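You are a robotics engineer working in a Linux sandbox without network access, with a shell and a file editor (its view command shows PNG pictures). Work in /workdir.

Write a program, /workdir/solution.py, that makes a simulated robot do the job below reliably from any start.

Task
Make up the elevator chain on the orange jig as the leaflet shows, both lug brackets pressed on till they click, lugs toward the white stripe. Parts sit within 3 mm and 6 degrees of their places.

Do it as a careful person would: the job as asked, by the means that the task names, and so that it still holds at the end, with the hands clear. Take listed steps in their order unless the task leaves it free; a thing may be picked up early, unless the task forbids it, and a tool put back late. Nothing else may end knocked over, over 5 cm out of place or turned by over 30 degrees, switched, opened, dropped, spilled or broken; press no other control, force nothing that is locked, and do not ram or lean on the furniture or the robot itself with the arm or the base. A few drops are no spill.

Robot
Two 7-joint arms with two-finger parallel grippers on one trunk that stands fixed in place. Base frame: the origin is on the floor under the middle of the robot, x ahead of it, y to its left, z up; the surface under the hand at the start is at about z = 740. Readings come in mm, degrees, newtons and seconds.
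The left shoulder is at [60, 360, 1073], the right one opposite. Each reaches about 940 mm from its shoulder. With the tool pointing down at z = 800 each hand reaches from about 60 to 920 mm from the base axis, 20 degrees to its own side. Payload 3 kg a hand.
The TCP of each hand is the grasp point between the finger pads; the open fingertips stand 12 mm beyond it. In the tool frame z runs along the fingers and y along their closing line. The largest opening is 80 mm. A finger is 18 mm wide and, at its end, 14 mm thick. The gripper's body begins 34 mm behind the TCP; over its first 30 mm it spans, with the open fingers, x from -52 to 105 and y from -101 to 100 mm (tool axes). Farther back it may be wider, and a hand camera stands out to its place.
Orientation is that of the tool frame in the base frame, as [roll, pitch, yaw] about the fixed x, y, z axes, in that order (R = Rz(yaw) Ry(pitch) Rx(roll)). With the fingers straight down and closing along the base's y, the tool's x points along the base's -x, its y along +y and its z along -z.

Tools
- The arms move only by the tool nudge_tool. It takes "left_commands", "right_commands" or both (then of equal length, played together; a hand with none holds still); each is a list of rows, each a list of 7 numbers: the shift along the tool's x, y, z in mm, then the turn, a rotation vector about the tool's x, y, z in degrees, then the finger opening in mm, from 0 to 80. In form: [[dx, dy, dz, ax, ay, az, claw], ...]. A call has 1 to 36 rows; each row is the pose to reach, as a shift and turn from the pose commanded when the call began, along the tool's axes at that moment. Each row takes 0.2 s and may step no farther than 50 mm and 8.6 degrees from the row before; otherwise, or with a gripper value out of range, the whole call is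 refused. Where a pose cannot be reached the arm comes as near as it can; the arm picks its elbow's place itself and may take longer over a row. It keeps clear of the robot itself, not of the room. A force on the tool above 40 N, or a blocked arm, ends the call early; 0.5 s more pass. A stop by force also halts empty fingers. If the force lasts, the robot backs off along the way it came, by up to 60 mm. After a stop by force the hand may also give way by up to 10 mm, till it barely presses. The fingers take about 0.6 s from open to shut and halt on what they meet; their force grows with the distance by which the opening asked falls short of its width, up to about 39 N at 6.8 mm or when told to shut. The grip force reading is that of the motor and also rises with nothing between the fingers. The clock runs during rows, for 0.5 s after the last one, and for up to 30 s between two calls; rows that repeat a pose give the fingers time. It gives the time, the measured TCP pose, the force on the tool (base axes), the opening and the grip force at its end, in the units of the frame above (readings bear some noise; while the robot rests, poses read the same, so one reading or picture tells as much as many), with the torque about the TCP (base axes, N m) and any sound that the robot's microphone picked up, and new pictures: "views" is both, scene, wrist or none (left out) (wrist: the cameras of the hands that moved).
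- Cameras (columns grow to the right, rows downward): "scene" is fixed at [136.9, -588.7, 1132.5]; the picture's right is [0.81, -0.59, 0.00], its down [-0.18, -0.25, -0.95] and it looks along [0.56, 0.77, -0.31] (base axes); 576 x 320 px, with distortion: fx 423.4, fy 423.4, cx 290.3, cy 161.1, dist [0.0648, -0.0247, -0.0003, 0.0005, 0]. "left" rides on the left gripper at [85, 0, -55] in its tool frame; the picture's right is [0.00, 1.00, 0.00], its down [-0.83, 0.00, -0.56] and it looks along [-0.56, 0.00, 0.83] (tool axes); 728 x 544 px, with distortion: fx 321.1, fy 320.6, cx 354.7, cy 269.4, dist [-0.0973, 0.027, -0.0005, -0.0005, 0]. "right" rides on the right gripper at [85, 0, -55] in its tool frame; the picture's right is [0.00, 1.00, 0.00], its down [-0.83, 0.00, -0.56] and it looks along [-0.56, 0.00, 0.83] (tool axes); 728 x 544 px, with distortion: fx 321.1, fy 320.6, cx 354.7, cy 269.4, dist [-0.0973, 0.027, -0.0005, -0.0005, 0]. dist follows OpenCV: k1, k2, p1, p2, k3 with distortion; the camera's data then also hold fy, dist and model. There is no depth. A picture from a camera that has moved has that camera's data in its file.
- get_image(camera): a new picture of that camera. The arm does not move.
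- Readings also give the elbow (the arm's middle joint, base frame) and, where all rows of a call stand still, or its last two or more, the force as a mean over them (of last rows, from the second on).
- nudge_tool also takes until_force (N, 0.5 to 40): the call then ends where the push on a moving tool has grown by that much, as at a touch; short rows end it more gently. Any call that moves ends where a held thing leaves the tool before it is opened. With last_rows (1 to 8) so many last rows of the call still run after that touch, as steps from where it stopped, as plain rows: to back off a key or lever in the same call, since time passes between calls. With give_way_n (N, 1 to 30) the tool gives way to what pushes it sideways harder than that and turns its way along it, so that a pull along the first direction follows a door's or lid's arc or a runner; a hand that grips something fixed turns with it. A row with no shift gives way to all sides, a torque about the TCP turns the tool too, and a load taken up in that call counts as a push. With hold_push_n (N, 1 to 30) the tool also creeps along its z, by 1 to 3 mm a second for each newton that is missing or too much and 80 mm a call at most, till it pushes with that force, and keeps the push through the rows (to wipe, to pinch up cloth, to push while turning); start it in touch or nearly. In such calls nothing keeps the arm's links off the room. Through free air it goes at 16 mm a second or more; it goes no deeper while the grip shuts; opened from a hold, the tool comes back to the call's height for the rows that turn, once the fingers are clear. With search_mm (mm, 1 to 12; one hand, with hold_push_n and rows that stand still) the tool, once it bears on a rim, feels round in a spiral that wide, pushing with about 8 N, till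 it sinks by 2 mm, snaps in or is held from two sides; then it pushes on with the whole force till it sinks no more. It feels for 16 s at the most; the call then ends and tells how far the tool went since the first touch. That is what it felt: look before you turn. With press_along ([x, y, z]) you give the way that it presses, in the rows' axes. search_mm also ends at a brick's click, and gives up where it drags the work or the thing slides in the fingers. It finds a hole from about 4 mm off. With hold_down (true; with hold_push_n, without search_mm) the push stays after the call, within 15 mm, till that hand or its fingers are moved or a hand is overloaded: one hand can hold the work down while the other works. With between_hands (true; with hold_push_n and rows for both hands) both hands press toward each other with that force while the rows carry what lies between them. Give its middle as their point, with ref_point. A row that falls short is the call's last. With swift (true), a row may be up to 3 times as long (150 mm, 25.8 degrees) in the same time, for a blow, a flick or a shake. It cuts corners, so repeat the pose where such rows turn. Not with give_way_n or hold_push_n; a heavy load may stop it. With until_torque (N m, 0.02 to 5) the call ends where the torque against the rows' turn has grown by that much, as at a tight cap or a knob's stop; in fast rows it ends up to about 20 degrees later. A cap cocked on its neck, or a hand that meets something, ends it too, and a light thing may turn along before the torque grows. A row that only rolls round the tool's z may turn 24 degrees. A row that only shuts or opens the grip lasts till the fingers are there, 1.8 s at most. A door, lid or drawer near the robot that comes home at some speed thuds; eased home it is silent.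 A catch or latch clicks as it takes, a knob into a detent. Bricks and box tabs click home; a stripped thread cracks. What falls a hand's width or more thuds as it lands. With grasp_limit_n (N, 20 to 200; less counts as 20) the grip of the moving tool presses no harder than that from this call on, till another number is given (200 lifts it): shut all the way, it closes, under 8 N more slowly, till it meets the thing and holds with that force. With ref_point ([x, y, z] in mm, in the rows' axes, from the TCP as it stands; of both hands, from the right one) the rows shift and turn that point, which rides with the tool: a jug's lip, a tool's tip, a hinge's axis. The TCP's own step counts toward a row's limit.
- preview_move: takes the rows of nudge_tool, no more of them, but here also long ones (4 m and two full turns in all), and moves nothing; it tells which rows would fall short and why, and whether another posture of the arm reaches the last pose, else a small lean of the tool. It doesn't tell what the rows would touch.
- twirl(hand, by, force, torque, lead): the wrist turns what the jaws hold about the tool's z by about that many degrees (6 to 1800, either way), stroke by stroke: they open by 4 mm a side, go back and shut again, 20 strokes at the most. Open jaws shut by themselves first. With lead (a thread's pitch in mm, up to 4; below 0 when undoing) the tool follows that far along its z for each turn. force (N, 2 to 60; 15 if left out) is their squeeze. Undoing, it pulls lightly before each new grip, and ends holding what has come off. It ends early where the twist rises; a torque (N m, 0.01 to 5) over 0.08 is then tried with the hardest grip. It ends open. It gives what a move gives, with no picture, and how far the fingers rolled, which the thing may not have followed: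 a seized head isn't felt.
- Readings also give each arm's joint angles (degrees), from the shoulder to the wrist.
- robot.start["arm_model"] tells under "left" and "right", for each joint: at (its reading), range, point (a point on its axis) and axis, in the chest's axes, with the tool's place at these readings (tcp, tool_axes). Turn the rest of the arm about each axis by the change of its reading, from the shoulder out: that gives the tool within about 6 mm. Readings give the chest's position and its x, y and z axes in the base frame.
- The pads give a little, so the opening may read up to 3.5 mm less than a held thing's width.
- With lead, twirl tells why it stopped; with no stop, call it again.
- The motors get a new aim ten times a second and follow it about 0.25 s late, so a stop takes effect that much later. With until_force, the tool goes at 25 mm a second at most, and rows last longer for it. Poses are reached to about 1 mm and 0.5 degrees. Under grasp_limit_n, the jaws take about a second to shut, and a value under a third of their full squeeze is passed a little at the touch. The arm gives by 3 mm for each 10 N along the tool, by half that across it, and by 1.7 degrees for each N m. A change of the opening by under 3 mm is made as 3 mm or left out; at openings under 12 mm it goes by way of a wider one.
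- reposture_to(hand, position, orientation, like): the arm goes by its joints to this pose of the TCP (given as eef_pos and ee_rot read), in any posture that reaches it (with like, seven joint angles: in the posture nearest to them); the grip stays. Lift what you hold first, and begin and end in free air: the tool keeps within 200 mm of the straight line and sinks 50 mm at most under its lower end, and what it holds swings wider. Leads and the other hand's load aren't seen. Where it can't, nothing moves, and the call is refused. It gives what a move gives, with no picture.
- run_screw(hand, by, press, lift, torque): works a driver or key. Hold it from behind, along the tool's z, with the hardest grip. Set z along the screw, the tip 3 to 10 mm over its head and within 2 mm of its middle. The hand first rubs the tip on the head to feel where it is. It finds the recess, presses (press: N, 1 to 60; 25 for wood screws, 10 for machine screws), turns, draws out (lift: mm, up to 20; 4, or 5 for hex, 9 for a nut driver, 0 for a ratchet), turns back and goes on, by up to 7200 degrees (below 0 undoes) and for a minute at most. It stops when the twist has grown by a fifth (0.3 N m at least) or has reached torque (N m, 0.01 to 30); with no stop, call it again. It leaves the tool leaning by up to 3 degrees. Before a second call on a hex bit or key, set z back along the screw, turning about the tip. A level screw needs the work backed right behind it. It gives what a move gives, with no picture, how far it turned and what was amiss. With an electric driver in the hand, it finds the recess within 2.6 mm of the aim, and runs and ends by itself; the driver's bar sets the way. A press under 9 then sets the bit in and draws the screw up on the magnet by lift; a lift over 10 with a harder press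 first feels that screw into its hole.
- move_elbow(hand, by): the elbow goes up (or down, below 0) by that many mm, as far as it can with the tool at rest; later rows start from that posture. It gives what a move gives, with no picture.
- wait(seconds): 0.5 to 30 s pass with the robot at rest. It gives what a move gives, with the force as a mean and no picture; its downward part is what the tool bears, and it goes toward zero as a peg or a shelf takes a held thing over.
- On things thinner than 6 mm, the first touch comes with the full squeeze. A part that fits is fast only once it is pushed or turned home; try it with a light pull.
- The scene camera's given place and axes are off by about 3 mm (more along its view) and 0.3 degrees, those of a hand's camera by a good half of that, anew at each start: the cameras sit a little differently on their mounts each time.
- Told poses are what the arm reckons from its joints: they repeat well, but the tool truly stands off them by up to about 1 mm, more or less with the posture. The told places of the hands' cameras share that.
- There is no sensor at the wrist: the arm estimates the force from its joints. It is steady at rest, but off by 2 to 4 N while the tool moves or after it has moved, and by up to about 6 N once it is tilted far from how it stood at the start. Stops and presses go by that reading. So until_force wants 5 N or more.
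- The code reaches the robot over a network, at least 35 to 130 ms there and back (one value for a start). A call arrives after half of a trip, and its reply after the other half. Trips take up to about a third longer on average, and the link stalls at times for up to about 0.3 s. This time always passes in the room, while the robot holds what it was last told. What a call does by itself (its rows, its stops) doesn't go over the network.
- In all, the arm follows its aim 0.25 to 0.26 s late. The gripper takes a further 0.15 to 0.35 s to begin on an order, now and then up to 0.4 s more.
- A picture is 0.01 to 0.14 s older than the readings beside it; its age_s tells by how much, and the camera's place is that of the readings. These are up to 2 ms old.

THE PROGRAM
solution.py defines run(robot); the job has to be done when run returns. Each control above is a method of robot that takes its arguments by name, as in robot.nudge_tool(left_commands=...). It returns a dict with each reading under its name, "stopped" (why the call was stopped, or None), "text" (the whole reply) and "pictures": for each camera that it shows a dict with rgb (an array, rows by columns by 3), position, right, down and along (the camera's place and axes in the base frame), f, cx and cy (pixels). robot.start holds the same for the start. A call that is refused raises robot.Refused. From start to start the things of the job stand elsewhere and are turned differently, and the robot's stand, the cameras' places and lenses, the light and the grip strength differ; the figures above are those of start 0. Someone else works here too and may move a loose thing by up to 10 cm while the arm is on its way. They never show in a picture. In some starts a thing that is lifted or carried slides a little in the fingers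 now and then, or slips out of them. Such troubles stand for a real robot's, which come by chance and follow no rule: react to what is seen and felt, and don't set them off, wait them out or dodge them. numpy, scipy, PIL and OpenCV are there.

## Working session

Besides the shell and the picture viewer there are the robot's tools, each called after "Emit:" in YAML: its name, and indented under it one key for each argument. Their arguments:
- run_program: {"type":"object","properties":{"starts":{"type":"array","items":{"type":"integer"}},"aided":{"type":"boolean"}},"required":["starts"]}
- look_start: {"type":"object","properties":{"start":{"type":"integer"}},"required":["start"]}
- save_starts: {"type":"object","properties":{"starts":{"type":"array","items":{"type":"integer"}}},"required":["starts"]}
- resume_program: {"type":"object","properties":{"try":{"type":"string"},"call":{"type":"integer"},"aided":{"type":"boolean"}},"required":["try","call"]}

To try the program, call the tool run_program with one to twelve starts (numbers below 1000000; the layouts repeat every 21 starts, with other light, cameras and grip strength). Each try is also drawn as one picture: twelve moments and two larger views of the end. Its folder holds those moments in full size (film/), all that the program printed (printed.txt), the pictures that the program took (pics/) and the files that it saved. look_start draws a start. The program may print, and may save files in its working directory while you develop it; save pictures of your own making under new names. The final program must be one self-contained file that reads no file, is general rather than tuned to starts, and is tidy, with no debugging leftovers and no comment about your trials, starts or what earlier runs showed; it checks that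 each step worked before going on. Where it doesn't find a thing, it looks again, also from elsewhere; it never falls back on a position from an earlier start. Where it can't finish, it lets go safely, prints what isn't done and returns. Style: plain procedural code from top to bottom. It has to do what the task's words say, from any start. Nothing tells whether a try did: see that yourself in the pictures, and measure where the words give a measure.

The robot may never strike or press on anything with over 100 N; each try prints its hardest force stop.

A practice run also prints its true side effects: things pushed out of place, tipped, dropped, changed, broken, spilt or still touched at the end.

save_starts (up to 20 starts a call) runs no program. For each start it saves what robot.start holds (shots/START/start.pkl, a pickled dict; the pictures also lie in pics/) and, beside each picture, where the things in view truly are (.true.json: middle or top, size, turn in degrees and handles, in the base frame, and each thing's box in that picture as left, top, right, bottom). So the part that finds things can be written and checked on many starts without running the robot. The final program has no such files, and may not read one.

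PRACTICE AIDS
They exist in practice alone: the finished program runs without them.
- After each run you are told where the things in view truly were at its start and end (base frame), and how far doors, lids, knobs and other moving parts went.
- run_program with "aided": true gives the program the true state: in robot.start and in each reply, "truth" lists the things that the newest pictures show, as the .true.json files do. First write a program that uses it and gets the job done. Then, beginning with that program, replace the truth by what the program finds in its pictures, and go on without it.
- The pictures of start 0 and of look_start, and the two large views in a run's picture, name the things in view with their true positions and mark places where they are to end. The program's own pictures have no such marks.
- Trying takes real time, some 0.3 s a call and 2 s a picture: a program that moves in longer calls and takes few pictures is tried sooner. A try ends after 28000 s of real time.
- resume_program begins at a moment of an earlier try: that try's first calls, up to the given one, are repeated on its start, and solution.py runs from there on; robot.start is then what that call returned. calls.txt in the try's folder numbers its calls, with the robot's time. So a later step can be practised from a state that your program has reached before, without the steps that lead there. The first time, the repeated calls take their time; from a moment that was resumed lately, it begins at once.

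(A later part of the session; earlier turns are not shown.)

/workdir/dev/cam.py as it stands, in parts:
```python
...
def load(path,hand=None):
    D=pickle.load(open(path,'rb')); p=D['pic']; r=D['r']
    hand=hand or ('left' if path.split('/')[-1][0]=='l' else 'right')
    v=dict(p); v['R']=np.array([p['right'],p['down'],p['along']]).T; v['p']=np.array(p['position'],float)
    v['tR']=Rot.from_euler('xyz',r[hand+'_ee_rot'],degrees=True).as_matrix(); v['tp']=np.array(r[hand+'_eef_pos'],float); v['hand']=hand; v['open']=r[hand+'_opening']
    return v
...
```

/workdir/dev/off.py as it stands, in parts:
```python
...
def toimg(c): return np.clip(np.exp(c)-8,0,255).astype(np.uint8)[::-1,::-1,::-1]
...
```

```bash
cd /workdir; cat src/e_job.py; cat dev/rec.py dev/drop.py dev/off.py dev/t_tumble.py dev/t_hue.py dev/t_regrasp.py dev/t_plan.py
```

```text
# ---------------------------------------------------------------- looking round
# The leaflet's steps: each kind of part, its places along the jig in half pitches,
# the height of its underside there, and the height of what it has to get over.

STEPS = {"pin link": ((-2, 2), 12.0, 16.0), "bush link": ((-4, 0, 4), 16.0, 51.0), "roller": ((-5, -3, -1, 1, 3, 5), 20.0, 51.0),
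         "sidebar": ((-4, 0, 4), 39.0, 51.0), "lug bracket": ((-2, 2), 43.0, 51.0)}


def open_seats(kind):
    places, height, _ = STEPS[kind]
    seats = [state["jig"] @ frame([place * HALF, 0, height]) for place in places]
    return [seat for seat in seats if all(np.linalg.norm((part["pose"] - seat)[:3, 3]) > 15 for part in state["placed"] if part["kind"] == kind)]


def sweep(robot, number):
    """Pictures of the whole work place from above; each number gives other viewpoints."""
    views = []
    for hand, ys in (("left", (480, 360, 240, 120, 0)), ("right", (-40, -160, -280, -400))):
        take_turn(robot, hand)
        for k, y in enumerate(ys):
            x = 720 + (-55, 55, 0)[(k + number) % (2 if number < 2 else 3)]
            views.append(look(robot, hand, tool_pose([x, y + 40 * (number % 3 == 1), 940], -90 * SIDE[hand], -15), 80))
    return views


def find_jig(robot):
    """Find the jig and set up the cameras on it. Gives the pictures of the work place."""
    views = []
    for number in range(3):
        views += sweep(robot, number)
        jig = spot_jig(views)
        if jig is None:
            continue
        near = []
        for hand in ("right", "left"):
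            take_turn(robot, hand)
            side = SIDE[hand]
            for yaw, lean, shift in ((-90, 0, 0), (-45, -15, 35), (0, 20, 0), (90, 0, 0)):
                near.append(look(robot, hand, tool_pose(jig[:3, 3] + [-shift, side * (150 + shift), 90], side * yaw, lean), 80))
        state["jig"], quality = calibrate(views + near, jig)
        log("jig", show(state["jig"]), quality)  #D
        if quality > 0.6:
            return views
    raise Stuck("the jig was not found")


def is_seated(part, views):
    """Whether the pictures show a part on its seat."""
    kind, seat = part["kind"], part["pose"]
    near = [view for view in views if unit(view["eye"] - seat[:3, 3])[2] > 0.5]
    pose, quality, count = fit(kind, seat, near, (1.5, 1.5, 1.0, 1.5, 1.5, 1.5), neighbours(seat, state["placed"]), slide=6)
    off = abs(spine(kind, pose) - spine(kind, seat)).max()
    log("seated?", kind, round(quality, 2), count, off, truth_of(kind, seat))  #D
    return quality > 0.45 and count > 50 and off < (4.5 if kind == "lug bracket" else 3.5)


def survey(robot, views=()):
    """Find all the parts that are not yet on the jig, looking from elsewhere while any is missing."""
    views = list(views)
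    for number in range(3):
        if number or not views:
            views += sweep(robot, number)
        if state["bound"] and is_seated(state["bound"], views):
            state["placed"].append(state["bound"])
            state["bound"] = None
        wanted = {kind: len(open_seats(kind)) for kind in STEPS if open_seats(kind)}
        state["loose"] = find_parts(views[-18:], wanted) if wanted else []
        log("survey", [(p["kind"][:3], *p["pose"][:3, 3].round().astype(int).tolist(), round(tilt_of(p["pose"])), round(p["quality"], 2)) for p in state["loose"]])  #D
        if sum(part["quality"] > 0.52 for part in state["loose"]) == sum(wanted.values()):
            break
    state["bound"] = None


def look_twice(robot, hand, pose, claw=None):
    return [look(robot, hand, pose @ frame(26 * side * Y), claw) for side in (-1, 1)]


def measure(part, views):
    """Bring a loose part's pose up to date."""
    kind, others = part["kind"], neighbours(part["pose"], all_parts(part))
    pose, quality, count = fit(kind, part["pose"], views, (3, 3, 3, 6, 6, 6), others, slide=12)
    log("measure", kind, show(pose), "moved", pose[:3, 3] - part["pose"][:3, 3], round(quality, 2), count, truth_of(kind, pose))  #D
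    if quality < 0.4 or count < 50:
        raise Setback(f"a {kind} is not where it was seen")
    if kind == "roller":
        pose = pose @ frame(turn=-turn_of(inverse(part["pose"]) @ pose)[2] * Z)
    part["pose"] = levelled(kind, pose, views, others)


def measure_in_hand(views):
    """Bring the held part's pose in the hand up to date. Tells whether the pictures show it."""
    kind, inside = state["held"]["part"]["kind"], state["held"]["inside"]
    own = [aim_view(dict(view, tool=np.eye(4))) for view in views]
    kept = fit(kind, inside, own, (0.15, 0.15, 0.05, 0.2, 0.2, 1.0))
    slid = fit(kind, inside, own, (2, 2, 2, 5, 5, 5), slide=10)
    pose, quality, _ = slid if slid[1] > kept[1] + 0.1 else kept
    log("in hand", *[x for f in (kept, slid) for x in ((inverse(inside) @ f[0])[:3, 3], turn_of(inverse(inside) @ f[0]), round(f[1], 2))], kept[2])  #D
    if quality < 0.35:
        return False
    state["held"]["inside"] = pose
    for view in views:
        view["held"] = [{"kind": kind, "pose": view["tool"] @ pose}]
    return True


def exact_seat(kind, seat, views):
    """The pose in which the part goes into its pocket or onto its pins or bushes, as the pictures show those."""
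    jig = {"kind": "jig", "pose": state["jig"]}
    below = {"bush link": "pin link", "roller": "bush link", "sidebar": "bush link", "lug bracket": "pin link"}.get(kind)
    posts = [(part, x) for part in state["placed"] if part["kind"] == below for x in (-HALF, HALF)]
    posts += [(jig, x * HALF) for x in {"pin link": (-3, -1, 1, 3), "bush link": (-5, 5)}.get(kind, ())]
    seen, fitted = [], {}
    for hole in carry(seat, [[0, 0, 0]] if kind == "roller" else [-HALF * X, HALF * X]):
        part, x = min(posts, key=lambda post: np.linalg.norm((carry(post[0]["pose"], post[1] * X) - hole)[:2]))
        if id(part) not in fitted:
            others = [other for other in state["placed"] if other is not part]
            pose, quality, count = fit(part["kind"], part["pose"], views, (1.5, 1.5, 0.2, 0.1, 0.1, 1.5), others, slide=9, reaches=(3, 3, 2, 2))
            log("bearer", part["kind"], pose[:3, 3] - part["pose"][:3, 3], round(wrap(yaw_of(pose) - yaw_of(part["pose"])), 2), round(quality, 2), count)  #D
            fitted[id(part)] = pose if quality > 0.35 and count > 20 else part["pose"]
        seen.append(carry(fitted[id(part)], x * X))
    along = seen[-1] - seen[0] if len(seen) > 1 else seat[:3, 0]
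    return frame([*np.mean(seen, 0)[:2], seat[2, 3]], np.degrees(np.arctan2(along[1], along[0])) * Z)


# ---------------------------------------------------------------- handling one part

def pick(robot, part, plan):
    """Take a part as planned."""
    hand, kind = plan["hand"], part["kind"]
    take_turn(robot, hand)
    measure(part, look_twice(robot, hand, part["pose"] @ plan["grip"] @ frame(-50 * Z), 80))
    tool = part["pose"] @ plan["grip"]
    state["missed"].append(tool)
    hover(robot, hand, tool, np.ptp(carry(part["pose"], SHAPES[kind]["skin"])[:, 2]) + 4, plan["opening"])
    move(robot, hand, tool, step=5.0, until_force=8)
    log("down", (inverse(tool) @ measured(hand))[:3, 3], "stretch", stretch(hand, tool), np.round(state["reply"][hand + "_joint angles"]))  #D
    if np.linalg.norm((measured(hand) - tool)[:3, 3]) > 2.5:
        raise Setback(f"the fingers did not get round a {kind}")
    if not grip_to(robot, hand, 0):
        move(robot, hand, shifted(tool, Z), 0)
        grip_to(robot, hand, 0)
    width = state["reply"][hand + "_opening"]
    log("grip", width, state["reply"][hand + "_finger_force"], state["reply"][hand + "_ft_force"])  #D
    if not max(plan["width"] - 4.0, 2.0) < width < plan["width"] + 2.5:
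        grip_to(robot, hand, plan["opening"])
        raise Setback(f"the fingers did not get hold of a {kind}")
    state["missed"].pop()
    miss = inverse(measured(hand)) @ tool
    miss[1, 3] = 0
    state["held"] = {"part": part, "inside": miss @ inverse(plan["grip"]), "width": width, "taken at": tool}


def let_go(robot, hand):
    width, state["held"] = state["held"]["width"], None
    grip_to(robot, hand, release_opening(width))


def feel_into_seat(robot, hand, tool, pivot, near_enough):
    """Lower the held part onto its seat. If it is blocked, swing it a little about the post
    by which it is held, if any, and then feel round. Tells whether it went down."""
    left = lower(robot, hand, tool)
    log("lowered", state["held"]["part"]["kind"], round(left, 2), measured(hand)[:3, 3] - tool[:3, 3], state["reply"][hand + "_ft_force"], "stretch", stretch(hand, tool))  #D
    for swing in (1.7, -1.7, 3.4, -3.4, 0) if pivot is not None else ():
        if left > near_enough:
            swung = frame(pivot, swing * Z) @ frame(-pivot) @ tool
            raised = shifted(state["aim"][hand], 2 * Z)
            follow(robot, hand, [raised, shifted(swung, (raised - swung)[2, 3] * Z)])
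            left = lower(robot, hand, swung)
            log("swung", swing, left)  #D
    if left > near_enough:
        push(robot, hand, 8, 5, search_mm=3)
        left = lower(robot, hand, shifted(measured(hand), (tool - measured(hand))[2, 3] * Z))
        log("left", left)  #D
    return left <= near_enough


def put_on_jig(robot, part, plan):
    """Bring the held part onto its seat, let go there and see that it sits."""
    hand, kind, seat = plan["hand"], part["kind"], plan["goal"]
    over = state["jig"][2, 3] + STEPS[kind][2] - seat[2, 3]
    state["bound"] = bound = {"kind": kind, "pose": seat, "clicks": 0}
    for _ in range(3):
        views = look_twice(robot, hand, shifted(seat, (over + 20) * Z) @ inverse(state["held"]["inside"]))
        if not measure_in_hand(views):
            raise Setback(f"a {kind} does not sit in the fingers as it should")
        bound["pose"] = exact_seat(kind, seat, views)
        tool = bound["pose"] @ inverse(state["held"]["inside"])
        hover(robot, hand, tool, over + 2.5, gap=4)
        pivot = carry(bound["pose"], plan["post"] * X) if plan["post"] else None
        if feel_into_seat(robot, hand, tool, pivot, 5.0 if kind == "lug bracket" else 2.0):
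            break
    else:
        raise Setback(f"a {kind} did not go onto its seat")
    state["clicks"] = 0
    if kind == "lug bracket":
        push(robot, hand, 30, 18, slant=0.3)
        log("left", measured(hand)[2, 3] - tool[2, 3], "clicks", state["clicks"])  #D
    let_go(robot, hand)
    state["loose"] = [other for other in state["loose"] if other is not part]
    state["placed"].append(bound)
    view = look(robot, hand, state["aim"][hand] @ frame(-40 * Z), 80)
    bound["clicks"] = state["clicks"]
    if bound["clicks"] < 1 and not is_seated(bound, [view]):
        state["placed"].pop()
        raise Setback(f"a {kind} does not sit on its seat")
    state["bound"] = None


def put_on_board(robot, part, plan):
    """Lay the held part down on the board."""
    hand = plan["hand"]
    measure_in_hand([look(robot, hand, shifted(plan["release"], 25 * Z) @ inverse(state["held"]["inside"]))])
    tool = plan["release"] @ inverse(state["held"]["inside"])
    hover(robot, hand, tool, 10)
    left = lower(robot, hand, tool)
    log("board", left)  #D
    part["pose"] = plan["goal"]
    let_go(robot, hand)
    if left > 4 or tilt_of(plan["release"]) > 60:
        raise Setback(f"a {part['kind']} does not lie level on the board")


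def carry_out(robot, part, plan):
    log("PLAN", part["kind"], show(part["pose"]), "->", plan["goal"][:3, 3], f"t{tilt_of(plan['release']):.0f}", *[plan[k] for k in ("hand", "lean", "width", "opening", "cost", "seated")])  #D
    pick(robot, part, plan)
    (put_on_jig if plan["seated"] else put_on_board)(robot, part, plan)
    checkpoint()  #D


def recover(robot):
    """After a setback, put back what the hand still holds and raise the hand."""
    hand = state["hand"]
    with suppress(Setback, robot.Refused):
        if state["held"]:
            state["bound"] = None
            state["missed"].append(state["held"]["taken at"])
            tool = state["held"]["part"]["pose"] @ inverse(state["held"]["inside"])
            travel(robot, hand, shifted(tool, 10 * Z))
            lower(robot, hand, shifted(state["aim"][hand], (tool - state["aim"][hand])[2, 3] * Z))
            let_go(robot, hand)
    if measured(hand)[2, 3] < BOARD_Z + 130:
        move(robot, hand, drawn_in(hand, shifted(state["aim"][hand], 50 * Z), 2), step=12.0)


def press_home(robot, bracket):
    """Press with shut fingers on a lug bracket's plate beside each pin, till it is down."""
    state["clicks"] = bracket["clicks"]
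    for force in (30, 36):
        heights = []
        for x in (-11, 11):
            tools = np.array([bracket["pose"] @ tool_pose([x, -3, PLATE_T + 9 * abs(np.sin(np.radians(lean)))], turn, lean) @ frame(-TIP * Z)
                              for turn in (90, 270) for lean in range(-25, 26, 5)])
            hand = min(SIDE, key=lambda hand: posture_cost(hand, tools).min())
            tool = tools[posture_cost(hand, tools).argmin()]
            take_turn(robot, hand)
            hover(robot, hand, tool, 8, 0)
            left = lower(robot, hand, tool)
            if left < 5:
                push(robot, hand, force, 18, slant=0.3)
            heights.append(measured(hand)[2, 3] - tool[2, 3])
            log("pressed", x, left, heights[-1], "clicks", state["clicks"])  #D
        if max(heights) < 1.5 or (max(heights) < 2.5 and state["clicks"] > 0):
            return
    raise Stuck("a lug bracket did not click home")


# ---------------------------------------------------------------- the job

def pairs_of(kind):
    """The loose parts of a kind, each with an open seat, in their order along the jig."""
    parts = [part for part in state["loose"] if part["kind"] == kind]
    return list(zip(sorted(parts, key=lambda part: part["pose"][:3, 3] @ state["jig"][:3, 0]), open_seats(kind)))


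def fetch_early(robot):
    """Bring to the front of the board the parts that have fallen on the jig or that the chain would put out of reach."""
    chain = []
    for kind in STEPS:
        for part, seat in pairs_of(kind):
            if on_the_jig(part) or shut_in(part, chain):
                plan = plan_to_board(part, seat, chain)
                if plan["cost"] < np.inf:
                    carry_out(robot, part, plan)
                elif on_the_jig(part):
                    raise Setback(f"a {kind} lies on the jig where no hand can take it")
            chain.append({"kind": kind, "pose": seat})


def next_move(kind):
    for part, seat in pairs_of(kind):
        plan = plan_for(part, seat)
        if plan["cost"] < np.inf:
            return part, plan
        log("no plan", kind, show(part["pose"]))  #D
    raise Setback(f"no {kind} was found where a hand can take it")


def finish_chain(robot):
    """Do the leaflet's steps that are still open."""
    fetch_early(robot)
    for kind in STEPS:
        while open_seats(kind):
            carry_out(robot, *next_move(kind))
    for bracket in state["placed"][-2:]:
        press_home(robot, bracket)


def assemble(robot):
    views = find_jig(robot)
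    state["first look"] = mosaic(views[:9], ground_grid(BOARD_Z + 8))
    map_ground(views)
    survey(robot, views)
    map_racks()
    checkpoint()  #D
    setbacks = []
    while True:
        try:
            return finish_chain(robot)
        except Setback as trouble:
            log("SETBACK", trouble, measured(state["hand"])[:3, 3])  #D
            recover(robot)
            setbacks.append(len(state["placed"]))
            if setbacks.count(setbacks[-1]) > 6:
                raise Stuck(trouble)
            survey(robot)


def run(robot):
    begin(robot)
    try:
        assemble(robot)
        print("The chain is made up.")
    except (Stuck, robot.Refused) as trouble:
        missing = {kind: len(places) - sum(part["kind"] == kind for part in state["placed"]) for kind, (places, _, _) in STEPS.items()}
        print(f"Not done: {trouble}. Parts not yet on the jig: {missing}")
        recover(robot)
    for hand in SIDE:
        park(robot, hand)

# ---- dev recorder
import pickle, time
np.set_printoptions(suppress=True, precision=2, linewidth=250, legacy='1.25')
_n=[0,0]; _t0=time.time(); _log=open('log.txt','w')
def show(T): return f"{T[:3,3]} y{yaw_of(T):.1f} t{tilt_of(T):.1f}"
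def log(*a):
    print(f"{state['reply'].get('clock',0):.0f}", *[round(float(x),2) if isinstance(x,(float,np.floating)) else x for x in a], file=_log, flush=True)
_KIND={'chain roller':'roller','inner sidebar':'sidebar'}
def truth_of(kind,pose):
    T=[t for t in (state.get('truth') or []) if _KIND.get(t['name'],t['name'])==kind]
    if not T: return ''
    c=carry(pose,SHAPES[kind]['middle']); t=min(T,key=lambda t:np.linalg.norm(c-t['centre'])); return f"TRUTH {t['centre']} y{t['yaw']} t{t['tilt']} d{c-t['centre']}"
_look=look
class _Spy:
    def __init__(s,r): s.r=r
    def __getattr__(s,k): return getattr(s.r,k)
    def get_image(s,**k):
        a=s.r.get_image(**k); state['truth']=a.get('truth'); return a
def odd_text(r):
    L=[l for l in r['text'].split('\n') if l.strip() and not l.startswith(('left_','right_','clock','chest')) and 'as much as was asked' not in l and 'joints allow a turn' not in l and not l.startswith(('stops so far','hardest press'))]
    if L: log('TEXT',' // '.join(L)[:400])
def look(robot, hand, *a):
    v=_look(_Spy(robot),hand,*a)
    pickle.dump(dict(lens={k:x for k,x in v['lens'].items() if k!='rgb'},png=cv2.imencode('.png',v['lens']['rgb'],[cv2.IMWRITE_PNG_COMPRESSION,1])[1].tobytes(),hand=hand,tool=v['tool'],opening=state['reply'][hand+'_opening'],mount=state['mount'][hand].copy(),truth=state['truth'],clock=state['reply']['clock'],
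      loose=state['loose'],placed=state['placed'],held=state['held'],bound=state['bound'],jig=state.get('jig')),open(f'v{_n[0]:03d}.pkl','wb'))
    log('view',_n[0]); _n[0]+=1
    return v
def checkpoint():
    pickle.dump({k:x for k,x in state.items() if k not in('reply','cands','ground','truth','dbg','trials','first look')},open(f'c{_n[1]:02d}.pkl','wb'))
    if not _n[1]: np.savez_compressed('ground.npz',g=state['ground'],f=state['first look'].astype(np.float32))
    log('CHECKPOINT',_n[1],'real',round(time.time()-_t0)); _n[1]+=1

# ---- dev: practise recovery by letting go of parts on the way
_command=command; _pick=pick; _drop={'left':None,'n':0,'rng':None}
DROP_P,DROP_MAX=0.25,4
def pick(robot,part,plan):
    if _drop['rng'] is None: _drop['rng']=np.random.default_rng(int(abs(robot.start['left_eef_pos'][0]*10+robot.start['right_eef_pos'][1]*1000)))
    _drop['left']=None
    _pick(robot,part,plan)
    if _drop['n']<DROP_MAX and _drop['rng'].random()<DROP_P: _drop['left']=int(_drop['rng'].integers(4,42))
def command(robot,hand,rows,**options):
    if state['held'] and _drop['left'] is not None and not options:
        if _drop['left']<len(rows):
            k=_drop['left']; _drop['left']=None; _drop['n']+=1
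            rows=[r if i<k else r[:6]+[min(80,state['held']['width']+7)] for i,r in enumerate(rows[:k+3])]; rows+= [rows[-1]]*2
            kind=state['held']['part']['kind']; state['held']=None
            _command(robot,hand,rows[:36]); _command(robot,hand,[[0,0,0,0,0,0,0]])
            raise Setback('PRACTICE DROP '+kind)
        _drop['left']-=len(rows)
    return _command(robot,hand,rows,**options)
import glob,pickle,sys,os,time
os.chdir('/workdir')
for f in sorted(glob.glob('src/[a-z]*.py')): exec(compile(open(f).read(),f,'exec'))
np.set_printoptions(suppress=True, precision=2, linewidth=220)
def log(*a): pass
state.update(missed=[],held=None,placed=[])
def truth_of(*a): return ""
KIND={'chain roller':'roller','inner sidebar':'sidebar'}
def loadv(f,own=False):
    d=pickle.load(open(f,'rb')); lens=dict(d['lens']); lens['rgb']=cv2.imdecode(np.frombuffer(d['png'],np.uint8),1)
    state.setdefault('mount',{})
    if own or d['hand'] not in state['mount']: state['mount'][d['hand']]=d['mount']
    v=make_view(lens,d['hand'],d['tool'],d['opening']); v['truth']=d['truth']; return v
def loadrun(r):
    state['mount']={}
    return [loadv(f) for f in sorted(glob.glob(f'{r}/v*.pkl'))]
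def overlay(v,things,scale=2,flip=True):
    im=cv2.resize(v['lens']['rgb'][...,::-1],None,fx=scale,fy=scale,interpolation=cv2.INTER_CUBIC)
    for t in things:
        P,_=outline(v,t['kind'],t['pose'])
        for u in project(v,P)[0]: cv2.circle(im,tuple(np.round((u+.5)*scale-.5).astype(int)),0 if scale<3 else 1,(0,255,0),-1)
    return im[::-1,::-1].copy() if flip else im
def show(T): return f"{T[:3,3]} yaw {yaw_of(T):.1f} tilt {tilt_of(T):.1f}"
def loadcal(r):
    V=loadrun(r); j,state['mount']=pickle.load(open(r+'/cal.pk','rb'))
    for v in V: aim_view(v)
    return V,j
def toimg(c): return np.clip(np.exp(c)-8,0,255).astype(np.uint8)[::-1,::-1,::-1]
WANT={"pin link":2,"bush link":3,"roller":6,"sidebar":3,"lug bracket":2}
def nearest(T,p):
    c=carry(p['pose'],SHAPES[p['kind']]['middle']); T=[t for t in T if 'board' not in t['name']]
    t=min(T,key=lambda t:np.linalg.norm(c-t['centre'])); return t,c-t['centre']
SEATS={"pin link":((-2,2),12),"bush link":((-4,0,4),16),"roller":((-5,-3,-1,1,3,5),20),"sidebar":((-4,0,4),39),"lug bracket":((-2,2),43)}
def truthparts(s):
    import json
    T={}
    for c in ['scene','left','right']:
        for t in json.load(open(f'shots/{s}/pics/000_{c}.true.json'))['things']: T[(t['name'],tuple(t['centre']))]=t
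    T=list(T.values()); y0=min(t['centre'][1] for t in T if t['name']=='lug bracket')+270
    state['jig']=frame([770,y0,754],-90*Z); out=[]
    for t in T:
        k=KIND.get(t['name'],t['name']); c=np.array(t['centre'],float)
        g=c+np.stack(np.meshgrid(np.arange(-15,15,.5),np.arange(-15,15,.5),[0]),-1).reshape(-1,3)
        P=resting_poses(k,g,t['yaw']).astype(float); P=P[np.argmin(np.linalg.norm(carry(P,[SHAPES[k]['middle']])[:,0]-c,axis=1)+.1*abs(tilt_of(P)-t['tilt']))]
        out.append(dict(kind=k,pose=P))
    return out
exec(open('/workdir/dev/off.py').read())
def first(r,k):
    V=[loadv(f'runs/{r}/v{i:03d}.pkl',True) for i in range(9)]
    for i in range(k,k-9,-1): loadv(f'runs/{r}/v{i:03d}.pkl',True)
    return [aim_view(v) for v in V]
def survey_views(r,t):
    L=[l.split() for l in open(f'runs/{r}/log.txt')]
    ks=[int(w[2]) for w in L if w[1]=='view' and int(w[0])<=t][-9:]
    V=[loadv(f'runs/{r}/v{k:03d}.pkl',True) for k in ks]; d=pickle.load(open(f'runs/{r}/v{ks[-1]:03d}.pkl','rb'))
    state.update(placed=d['placed'],loose=d['loose'],jig=d['jig'],ground=np.load(f'runs/{r}/ground.npz')['g'])
    state['first look']=mosaic(first(r,ks[-1]),ground_grid(BOARD_Z+8))
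    T={(t['name'],tuple(t['centre'])):t for v in V for t in v['truth'] or []}
    return V,list(T.values()),ks
if __name__=='__main__':
  for a in sys.argv[1:]:
    r,t=a.split('@'); V,T,ks=survey_views(r,int(t))
    wanted={k:n-sum(p['kind']==k for p in state['placed']) for k,n in WANT.items()}
    t0=time.time(); state['trials']=[]; F=find_parts(V,wanted); print(a,ks[0],'time',round(time.time()-t0,1),'sites',state.get('nsites'),'found',len(F),'of',sum(wanted.values()))
    if 'dbg' in state:
        g=lambda x:cv2.cvtColor(np.clip(x*255.,0,255).astype(np.uint8),cv2.COLOR_GRAY2BGR)[::-1,::-1]
        a_,b_,c_=state.pop('dbg'); im=g(b_*1.5).copy(); im[...,0]|=g(a_*.5)[...,0]; im[...,2]|=g(c_*.8)[...,0]; cv2.imwrite(f'pics/dbg_{a}.png',np.hstack([toimg(mosaic(V,ground_grid(762))),im]))
    for p in F:
        tt,d=nearest(T,p)
        if tilt_of(p['pose'])>45 or np.linalg.norm(d)>2.5 or p['quality']<.58 or p is F[-1]: print('  ',p['kind'],show(p['pose']),round(p['quality'],2),tt['name'],tt['centre'],tt['tilt'],d)
    print('   trials',[(round(float(p['quality']),2),int(np.linalg.norm(nearest(T,p)[1])),int(tilt_of(p['pose']))) for p in state['trials'] if p['quality']>.45], [i for i,p in enumerate(state['trials']) if p['quality']>.45])
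exec(open('/workdir/dev/off.py').read())
for r in sys.argv[1:]:
    c=pickle.load(open(f'runs/{r}/c00.pkl','rb')); state.update(mount=c['mount'],jig=c['jig'],placed=[])
    V=[loadv(f'runs/{r}/v{i:03d}.pkl') for i in range(9)]; out=[]
    for k in WANT:
        H=np.vstack([hues_on(p,[v for v in V if unit(v['eye']-p['pose'][:3,3])[2]>.65]) for p in c['loose'] if p['kind']==k]); m=np.median(H,0); state['hues']={k:m}
        out.append(f"{k[:3]} {m.round(1)} {likeness(k,H).mean():.2f}")
    v=V[3]; P=np.array([[720,c['jig'][1,3]+y,754] for y in range(-50,150,10)]); J=P+[45,0,16]
    print(r,' '.join(out),'board',np.median(hues(v['image'][pixel_cells(project(v,P)[0].clip(0,540))]),0).round(1))
exec(open('/workdir/dev/off.py').read())
r='runs/009_start0'; c=pickle.load(open(r+'/c00.pkl','rb'))
state.update(jig=c['jig'],ground=np.load(r+'/ground.npz')['g'],loose=c['loose'],placed=[],missed=[])
def lying(kind,roll,xy,yaw):
    P=frame(turn=yaw*Z)@frame(turn=roll*X)@frame(-SHAPES[kind]['middle']); P=shifted(P,[*xy,0])
    h=terrain(state['loose']); return shifted(P,-headroom(h,P,SHAPES[kind]['skin'])*Z)
spots=free_spots(dict(kind='pin link')); print([s[:2,3] for s in spots])
rng=np.random.default_rng(int(sys.argv[1]))
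for kind,roll in (('bush link',180),('lug bracket',137),('lug bracket',-90)):
    out=[]
    for yaw in rng.uniform(0,360,3):
        t0=time.time()
        p=dict(kind=kind,pose=lying(kind,roll,spots[rng.integers(len(spots))][:2,3],yaw)); state['loose']=c['loose']+[p]
        seat=open_seats(kind)[0]; pl=plan_for(p,seat)
        out.append(f"y{yaw:.0f} "+(f"w{pl['width']:.0f} lean{pl['lean']} wl{180-tilt_of(p['pose']@pl['grip']):.0f} rel{tilt_of(pl['release']):.0f} c{pl['cost']:.0f}" if pl['cost']<np.inf else f'NONE({len(find_grasps(p))})')+f" {time.time()-t0:.0f}s")
        state['loose']=c['loose']
    print(kind,roll,' | '.join(out),flush=True)
exec(open('/workdir/dev/off.py').read())
def tx(pl): return f" {pl['hand'][0].upper()}{pl['width']:.0f}/{abs(pl['lean'])}:{pl['cost']:.0f}"
for s in map(int,sys.argv[1:]):
    t0=time.time(); r=f'runs/007_start{s}'
    state['loose']=truthparts(s); state['placed']=[]
    if os.path.exists(r):
        j=state['jig']; V,_=loadcal(r); map_ground([v for v in V if v["tool"][2,3]>900]); map_racks()
    else:
        _m=mosaic; mosaic=lambda v,g:np.where(g[...,:1]>945,5.,4.)*np.ones(3); map_ground([]); map_racks(); mosaic=_m
    out=[]; jobs=[]
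    for k,(xs,z) in SEATS.items():
        parts=sorted([p for p in state['loose'] if p['kind']==k],key=lambda p:-p['pose'][1,3])
        jobs+=[(p,state['jig']@frame([x*HALF,0,z])) for p,x in zip(parts,xs)]
    for i,(p,seat) in enumerate(jobs):
        chain=[dict(kind=q['kind'],pose=t) for q,t in jobs[:i]]
        if shut_in(p,chain):
            pl=plan_to_board(p,seat,chain)
            if pl['cost']==np.inf: out.append(f"EARLYFAIL {p['kind']} {show(p['pose'])}"); continue
            out.append('early '+p['kind'][:3]+tx(pl)); p['pose']=pl['goal']
    for p,seat in jobs:
            txt=p['kind'][:3]; mx=0
            for _ in range(2):
                pl=plan_for(p,seat); mx=max(mx,pl['cost'] if pl['seated'] else 9)
                if pl['cost']==np.inf: txt+=f" FAIL({show(p['pose'])} {len(find_grasps(p))})"; break
                txt+=tx(pl); p['pose']=pl['goal']
                if pl['seated']: break
            p['pose']=seat
            if mx>3: out.append(txt)
    print(s,f'{time.time()-t0:.0f}s',' | '.join(out),flush=True)
```

```bash
cd /workdir; ls pics | head -50; ls runs | tail -30; cat dev/stats.py dev/crops.py dev/sheet.py dev/moves.py; grep -h -E "SETBACK" runs/011_*/log.txt | head -70
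```

```text
a.png
dbg_009_start1@331.png
dbg_009_start1@397.png
dbg_009_start1@463.png
dbg_009_start1@609.png
dbg_009_start4@234.png
dbg_009_start4@637.png
dbg_011_start21@765.png
sheet.png
sheet_a.png
007_start8
007_start9
008_start19
008_start2
009_start0
009_start1
009_start10
009_start11
009_start12
009_start13
009_start15
009_start3
009_start4
009_start5
009_start8
009_start9
010_start8
011_start21
011_start22
011_start23
011_start25
011_start27
011_start28
011_start29
011_start30
011_start32
011_start34
011_start36
011_start38
012_start8
import sys,glob,re
import numpy as np
rows={}
for d in sys.argv[1:]:
  for f in sorted(glob.glob(f'/workdir/runs/{d}_start*/log.txt')):
    plan=None
    for l in open(f):
        w=l.split()
        if len(w)<2: continue
        if w[1]=='PLAN': plan=dict(kind=l.split('PLAN ')[1].split(' [')[0],hand=w[-6],lean=w[-5],width=w[-4],n=0,t=w[0])
        if w[1]=='lowered' and plan and plan['n']==0:
            plan['n']=1; left=float(re.search(r'lowered \D+?(-?[\d.]+) ',l).group(1))
            rows.setdefault((plan['kind'],plan['width']),[]).append((left,f.split('/')[-2][4:]+'@'+w[0],plan['lean']))
for k,v in sorted(rows.items()):
    lim=5 if k[0].startswith('lug') else 2
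    print(k,len(v),'ok lefts',np.round(np.percentile([a[0] for a in v if a[0]<lim],[0,50,100]),1),'blocked',[a for a in v if a[0]>=lim])
# python3 dev/crops.py RUN:x,y[:t] ...  -> crops of the best two views of the last survey round that point
import sys; exec(open('/workdir/dev/off.py').read())
ims=[]
for a in sys.argv[1:]:
    r,xy,*t=a.split(':'); P=np.array([[*map(float,xy.split(',')),770.]])
    L=[l.split() for l in open(f'runs/{r}/log.txt')]
    T=int(t[0]) if t else [int(w[0]) for w in L if w[1]=='survey'][-1]
    ks=[int(w[2]) for w in L if w[1]=='view' and int(w[0])<=T][-9:]
    V=sorted([loadv(f'runs/{r}/v{k:03d}.pkl',True) for k in ks],key=lambda v:-unit(v['eye']-P[0])[2]*project(v,P)[1][0]*unhidden(v,P,())[0])[:2]
    col=[]
    for v in V:
        u=project(v,P)[0][0]; im=cv2.getRectSubPix(v['lens']['rgb'][...,::-1].copy(),(190,190),tuple(map(float,u)))
        im=cv2.resize(im,None,fx=2,fy=2,interpolation=cv2.INTER_CUBIC); cv2.putText(im,r[4:],(5,20),0,.6,(0,0,255),2); col.append(im)
    ims.append(np.vstack(col))
cv2.imwrite('pics/sheet.png',np.hstack(ims))
import sys; exec(open('/workdir/dev/off.py').read())
r=sys.argv[1]; ims=[]; ov='o' in sys.argv[2:]
for i in [a for a in sys.argv[2:] if a!='o']:
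    f=f'runs/{r}/v{int(i):03d}.pkl'; v=loadv(f,True); d=pickle.load(open(f,'rb'))
    things=[]
    if ov:
        things=[p for p in d['loose']+d['placed']]
        if d['held']: things=[p for p in things if p is not d['held']['part']]+[dict(kind=d['held']['part']['kind'],pose=d['tool']@d['held']['inside'])]
    im=overlay(v,things,1); cv2.putText(im,f"{i} {d['hand']} {d['clock']:.0f}s",(5,40),0,.7,(0,0,255),2); ims.append(im)
while len(ims)%2: ims.append(0*ims[0])
cv2.imwrite('pics/sheet.png',np.vstack([np.hstack(ims[i:i+2]) for i in range(0,len(ims),2)]))
# things that changed place between pictures without being the target
import sys,glob,pickle,numpy as np
for r in sys.argv[1:]:
    L=[l for l in open(f'/workdir/runs/{r}/log.txt')]
    for i,l in enumerate(L):
        if 'not where it was seen' in l:
            plan=[x for x in L[:i] if ' PLAN ' in x][-1]; m=[x for x in L[:i] if ' measure ' in x][-1]
            print(r,plan[:60],'|',m.split()[0],m[m.index('TRUTH'):].strip()[:50] if 'TRUTH' in m else '')
        if ' measure ' in l:
            d=np.array(l.split('moved [')[1].split(']')[0].split(),float)
            if np.linalg.norm(d)>4: print(r,'MEAS',l[:150].strip())
238 SETBACK PRACTICE DROP bush link [745.  -84.2 842.6]
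354 SETBACK PRACTICE DROP roller [699.1 248.6 819.4]
570 SETBACK a roller slipped out of the fingers [ 551.5 -119.   819.1]
725 SETBACK a sidebar slipped out of the fingers [787.6 -42.1 837.5]
765 SETBACK no sidebar was found where a hand can take it [ 774.2 -399.5  940.5]
833 SETBACK a sidebar lies on the jig where no hand can take it [ 775.3 -399.5  940.4]
900 SETBACK no sidebar was found where a hand can take it [ 775.7 -399.9  939.4]
968 SETBACK no sidebar was found where a hand can take it [ 775.  -400.5  939.7]
1035 SETBACK no sidebar was found where a hand can take it [ 776.1 -399.5  939.8]
1104 SETBACK no sidebar was found where a hand can take it [ 775.  -400.2  939.8]
250 SETBACK PRACTICE DROP bush link [743.8 -60.9 837.3]
444 SETBACK PRACTICE DROP bush link [ 744.1 -186.5  837.9]
483 SETBACK no bush link was found where a hand can take it [ 774.6 -400.2  940. ]
550 SETBACK no bush link was found where a hand can take it [ 775.7 -399.7  940.4]
616 SETBACK no bush link was found where a hand can take it [ 774.7 -400.3  939.6]
685 SETBACK no bush link was found where a hand can take it [ 775.2 -399.6  939.6]
751 SETBACK no bush link was found where a hand can take it [ 775.1 -400.2  939.8]
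818 SETBACK no bush link was found where a hand can take it [ 775.7 -399.4  939.5]
92 SETBACK a pin link slipped out of the fingers [852.5 385.2 826.6]
377 SETBACK PRACTICE DROP roller [690.4 223.8 831.6]
508 SETBACK PRACTICE DROP roller [756.8 112.3 838.7]
900 SETBACK a sidebar slipped out of the fingers [626.6 -62.2 811.4]
1004 SETBACK PRACTICE DROP sidebar [744.7  38.7 838.2]
1107 SETBACK no sidebar was found where a hand can take it [769.5 -88.2 845.1]
1158 SETBACK no sidebar was found where a hand can take it [ 775.4 -399.7  940.1]
1226 SETBACK no sidebar was found where a hand can take it [ 774.6 -400.4  939.8]
1288 SETBACK no sidebar was found where a hand can take it [ 774.7 -399.6  940.1]
1359 SETBACK no sidebar was found where a hand can take it [ 775.7 -400.   939.6]
1417 SETBACK no sidebar was found where a hand can take it [ 775.4 -399.9  939.8]
1491 SETBACK no sidebar was found where a hand can take it [ 774.5 -400.3  939.7]
204 SETBACK a pin link does not sit on its seat [749.8 188.9 822.4]
312 SETBACK PRACTICE DROP bush link [710.3 394.6 830.3]
454 SETBACK PRACTICE DROP bush link [769.8 -42.7 853.3]
719 SETBACK PRACTICE DROP roller [682.1 -59.7 834.1]
884 SETBACK the fingers did not get hold of a sidebar [692.1 -51.3 778. ]
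950 SETBACK the fingers did not get hold of a sidebar [691.5 -50.9 778.6]
1018 SETBACK the fingers did not get hold of a sidebar [691.6 -50.3 778.6]
1085 SETBACK the fingers did not get hold of a sidebar [692.4 -51.6 778.7]
1149 SETBACK the fingers did not get hold of a sidebar [692.5 -50.8 778.5]
1283 SETBACK PRACTICE DROP sidebar [771.2  89.8 820.6]
1479 SETBACK the arm did not get to its place [767.  142.3 829.2]
1534 SETBACK the arm did not get to its place [766.5 143.5 828.1]
1589 SETBACK the arm did not get to its place [766.7 143.3 827.7]
1645 SETBACK the arm did not get to its place [766.3 142.7 828.6]
1700 SETBACK the arm did not get to its place [766.7 142.6 828.8]
1755 SETBACK the arm did not get to its place [766.8 143.3 828.7]
1810 SETBACK the arm did not get to its place [766.2 142.8 826.7]
123 SETBACK PRACTICE DROP pin link [771.1  78.  814.4]
282 SETBACK PRACTICE DROP pin link [769.6 -22.7 798.7]
460 SETBACK PRACTICE DROP bush link [696.8  87.  839.9]
704 SETBACK PRACTICE DROP roller [769.2   7.9 821.9]
933 SETBACK a sidebar slipped out of the fingers [ 669.9 -137.7  810.3]
971 SETBACK no sidebar was found where a hand can take it [ 775.2 -400.5  939.9]
1038 SETBACK no sidebar was found where a hand can take it [ 774.6 -399.9  939.9]
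1104 SETBACK no sidebar was found where a hand can take it [ 775.5 -399.5  940.2]
1173 SETBACK no sidebar was found where a hand can take it [ 774.8 -399.9  939.9]
1239 SETBACK no sidebar was found where a hand can take it [ 775.  -400.1  941. ]
1306 SETBACK no sidebar was found where a hand can take it [ 775.3 -400.4  940.2]
268 SETBACK PRACTICE DROP bush link [660.3 150.2 838.4]
475 SETBACK PRACTICE DROP roller [759.1 172.4 837.9]
583 SETBACK a roller slipped out of the fingers [764.9 241.3 820.8]
745 SETBACK PRACTICE DROP roller [749.3 100.8 840.6]
840 SETBACK PRACTICE DROP roller [719.5  78.3 832.1]
1426 SETBACK the arm did not get to its place [765.2  43.  826.5]
1494 SETBACK the arm did not get to its place [765.4  42.8 827. ]
1560 SETBACK the arm did not get to its place [764.5  42.5 826.2]
1625 SETBACK the arm did not get to its place [764.7  43.2 826.5]
1692 SETBACK the arm did not get to its place [765.1  43.3 827.5]
1761 SETBACK the arm did not get to its place [764.9  42.9 826.6]
1828 SETBACK the arm did not get to its place [764.8  43.  826.2]
```

View /workdir/start0/pics/000_scene.png

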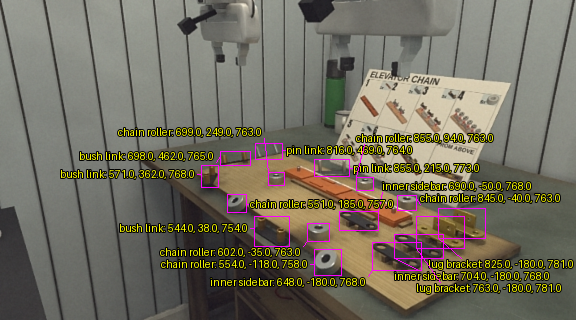

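```bash
cd /workdir; cat > dev/t_top.py <<'EOF'
exec(open('/workdir/dev/off.py').read())
ims=[]
for r in sys.argv[1:]:
    f=np.load(f'runs/{r}/ground.npz')['f']; im=toimg(f)[60:300]; ims.append(cv2.resize(im,None,fx=1.2,fy=1.2))
while len(ims)%2: ims.append(0*ims[0])
cv2.imwrite('pics/sheet.png',np.vstack([np.hstack(ims[i:i+2]) for i in range(0,len(ims),2)]))
EOF
OMP_NUM_THREADS=1 python3 dev/t_top.py 011_start21 011_start22 011_start23 011_start25 011_start28 011_start30
grep -h -B12 -E "SETBACK.*slipped" runs/011_*/log.txt runs/009_*/log.txt | grep -E " (grip|SETBACK|PLAN|TEXT)" | cut -c1-200 | head -80
```

```text
554 PLAN roller [ 558.44 -118.33  749.97] y0.7 t31.4 -> [770.16 -69.33 774.02] t0 right -10 39.7 59.7 0.73 True
568 grip 39.4 28.5 [1.4, 0.5, 2.5]
570 TEXT stopped in row 5 (right hand): the held thing left the tool; the commanded pose is now the measured one
570 SETBACK a roller slipped out of the fingers [ 551.5 -119.   819.1]
705 PLAN sidebar [ 704.12 -180.36  766.  ] y90.0 t0.0 -> [770.17 -37.58 793.02] t0 right 0 29.0 49.0 0.87 True
723 grip 28.4 27.6 [0.2, 0.4, 1.3]
725 TEXT stopped in row 11 (right hand): the held thing left the tool; the commanded pose is now the measured one
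725 SETBACK a sidebar slipped out of the fingers [787.6 -42.1 837.5]
76 PLAN pin link [860.   384.87 754.  ] y41.8 t0.0 -> [770.23 103.07 766.01] t0 left 15 73.0 80.0 2.62 True
91 grip 72.8 30.1 [1.7, -2.4, 0.8]
92 TEXT stopped in row 5 (left hand): the held thing left the tool; the commanded pose is now the measured one
92 SETBACK a pin link slipped out of the fingers [852.5 385.2 826.6]
873 PLAN sidebar [ 648.12 -230.6   766.  ] y90.1 t0.0 -> [620.24  -0.45 754.  ] t0 right 0 29.0 40.0 1.11 False
898 grip 28.5 30.0 [-1.5, 0.5, -0.6]
900 TEXT stopped in row 9 (right hand): the held thing left the tool; the commanded pose is now the measured one
900 SETBACK a sidebar slipped out of the fingers [626.6 -62.2 811.4]
915 PLAN sidebar [ 704.28 -229.73  766.  ] y90.0 t0.0 -> [620.04   0.01 753.94] t0 right 0 29.0 40.0 1.08 False
931 grip 28.3 37.1 [-2.3, 0.3, 2.6]
933 TEXT stopped in row 7 (right hand): the held thing left the tool; the commanded pose is now the measured one
933 SETBACK a sidebar slipped out of the fingers [ 669.9 -137.7  810.3]
528 PLAN roller [765.06 241.23 754.  ] y3.3 t0.0 -> [770.37 148.47 774.09] t0 left 0 39.7 59.7 0.0 True
580 grip 38.6 32.1 [0.3, 0.5, 0.1]
583 TEXT stopped in row 5 (left hand): the held thing left the tool; the commanded pose is now the measured one
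583 SETBACK a roller slipped out of the fingers [764.9 241.3 820.8]
203 PLAN bush link [666.91 295.39 754.  ] y22.1 t0.0 -> [770.58  67.36 770.04] t0 left 0 29.0 49.0 0.28 True
223 grip 28.6 34.8 [-0.9, 0.7, -2.4]
226 TEXT stopped in row 12 (left hand): the held thing left the tool; the commanded pose is now the measured one
226 SETBACK a bush link slipped out of the fingers [723.8 131.4 833.8]
377 PLAN bush link [630.53   0.45 754.03] y180.0 t0.0 -> [ 770.41 -186.64  770.04] t0 right 0 29.0 49.0 0.0 True
403 grip 28.6 34.9 [-0.8, -0.1, 1.5]
406 TEXT stopped in row 16 (right hand): the held thing left the tool; the commanded pose is now the measured one
406 SETBACK a bush link slipped out of the fingers [ 775.  -164.4  835.1]
284 PLAN bush link [657.49 491.81 754.  ] y168.5 t0.0 -> [770.24 266.49 769.99] t0 left 0 29.0 49.0 0.0 True
298 grip 28.6 35.6 [-0.9, -0.7, 1.1]
299 TEXT stopped in row 4 (left hand): the held thing left the tool; the commanded pose is now the measured one
299 SETBACK a bush link slipped out of the fingers [657.  492.2 824.2]
```

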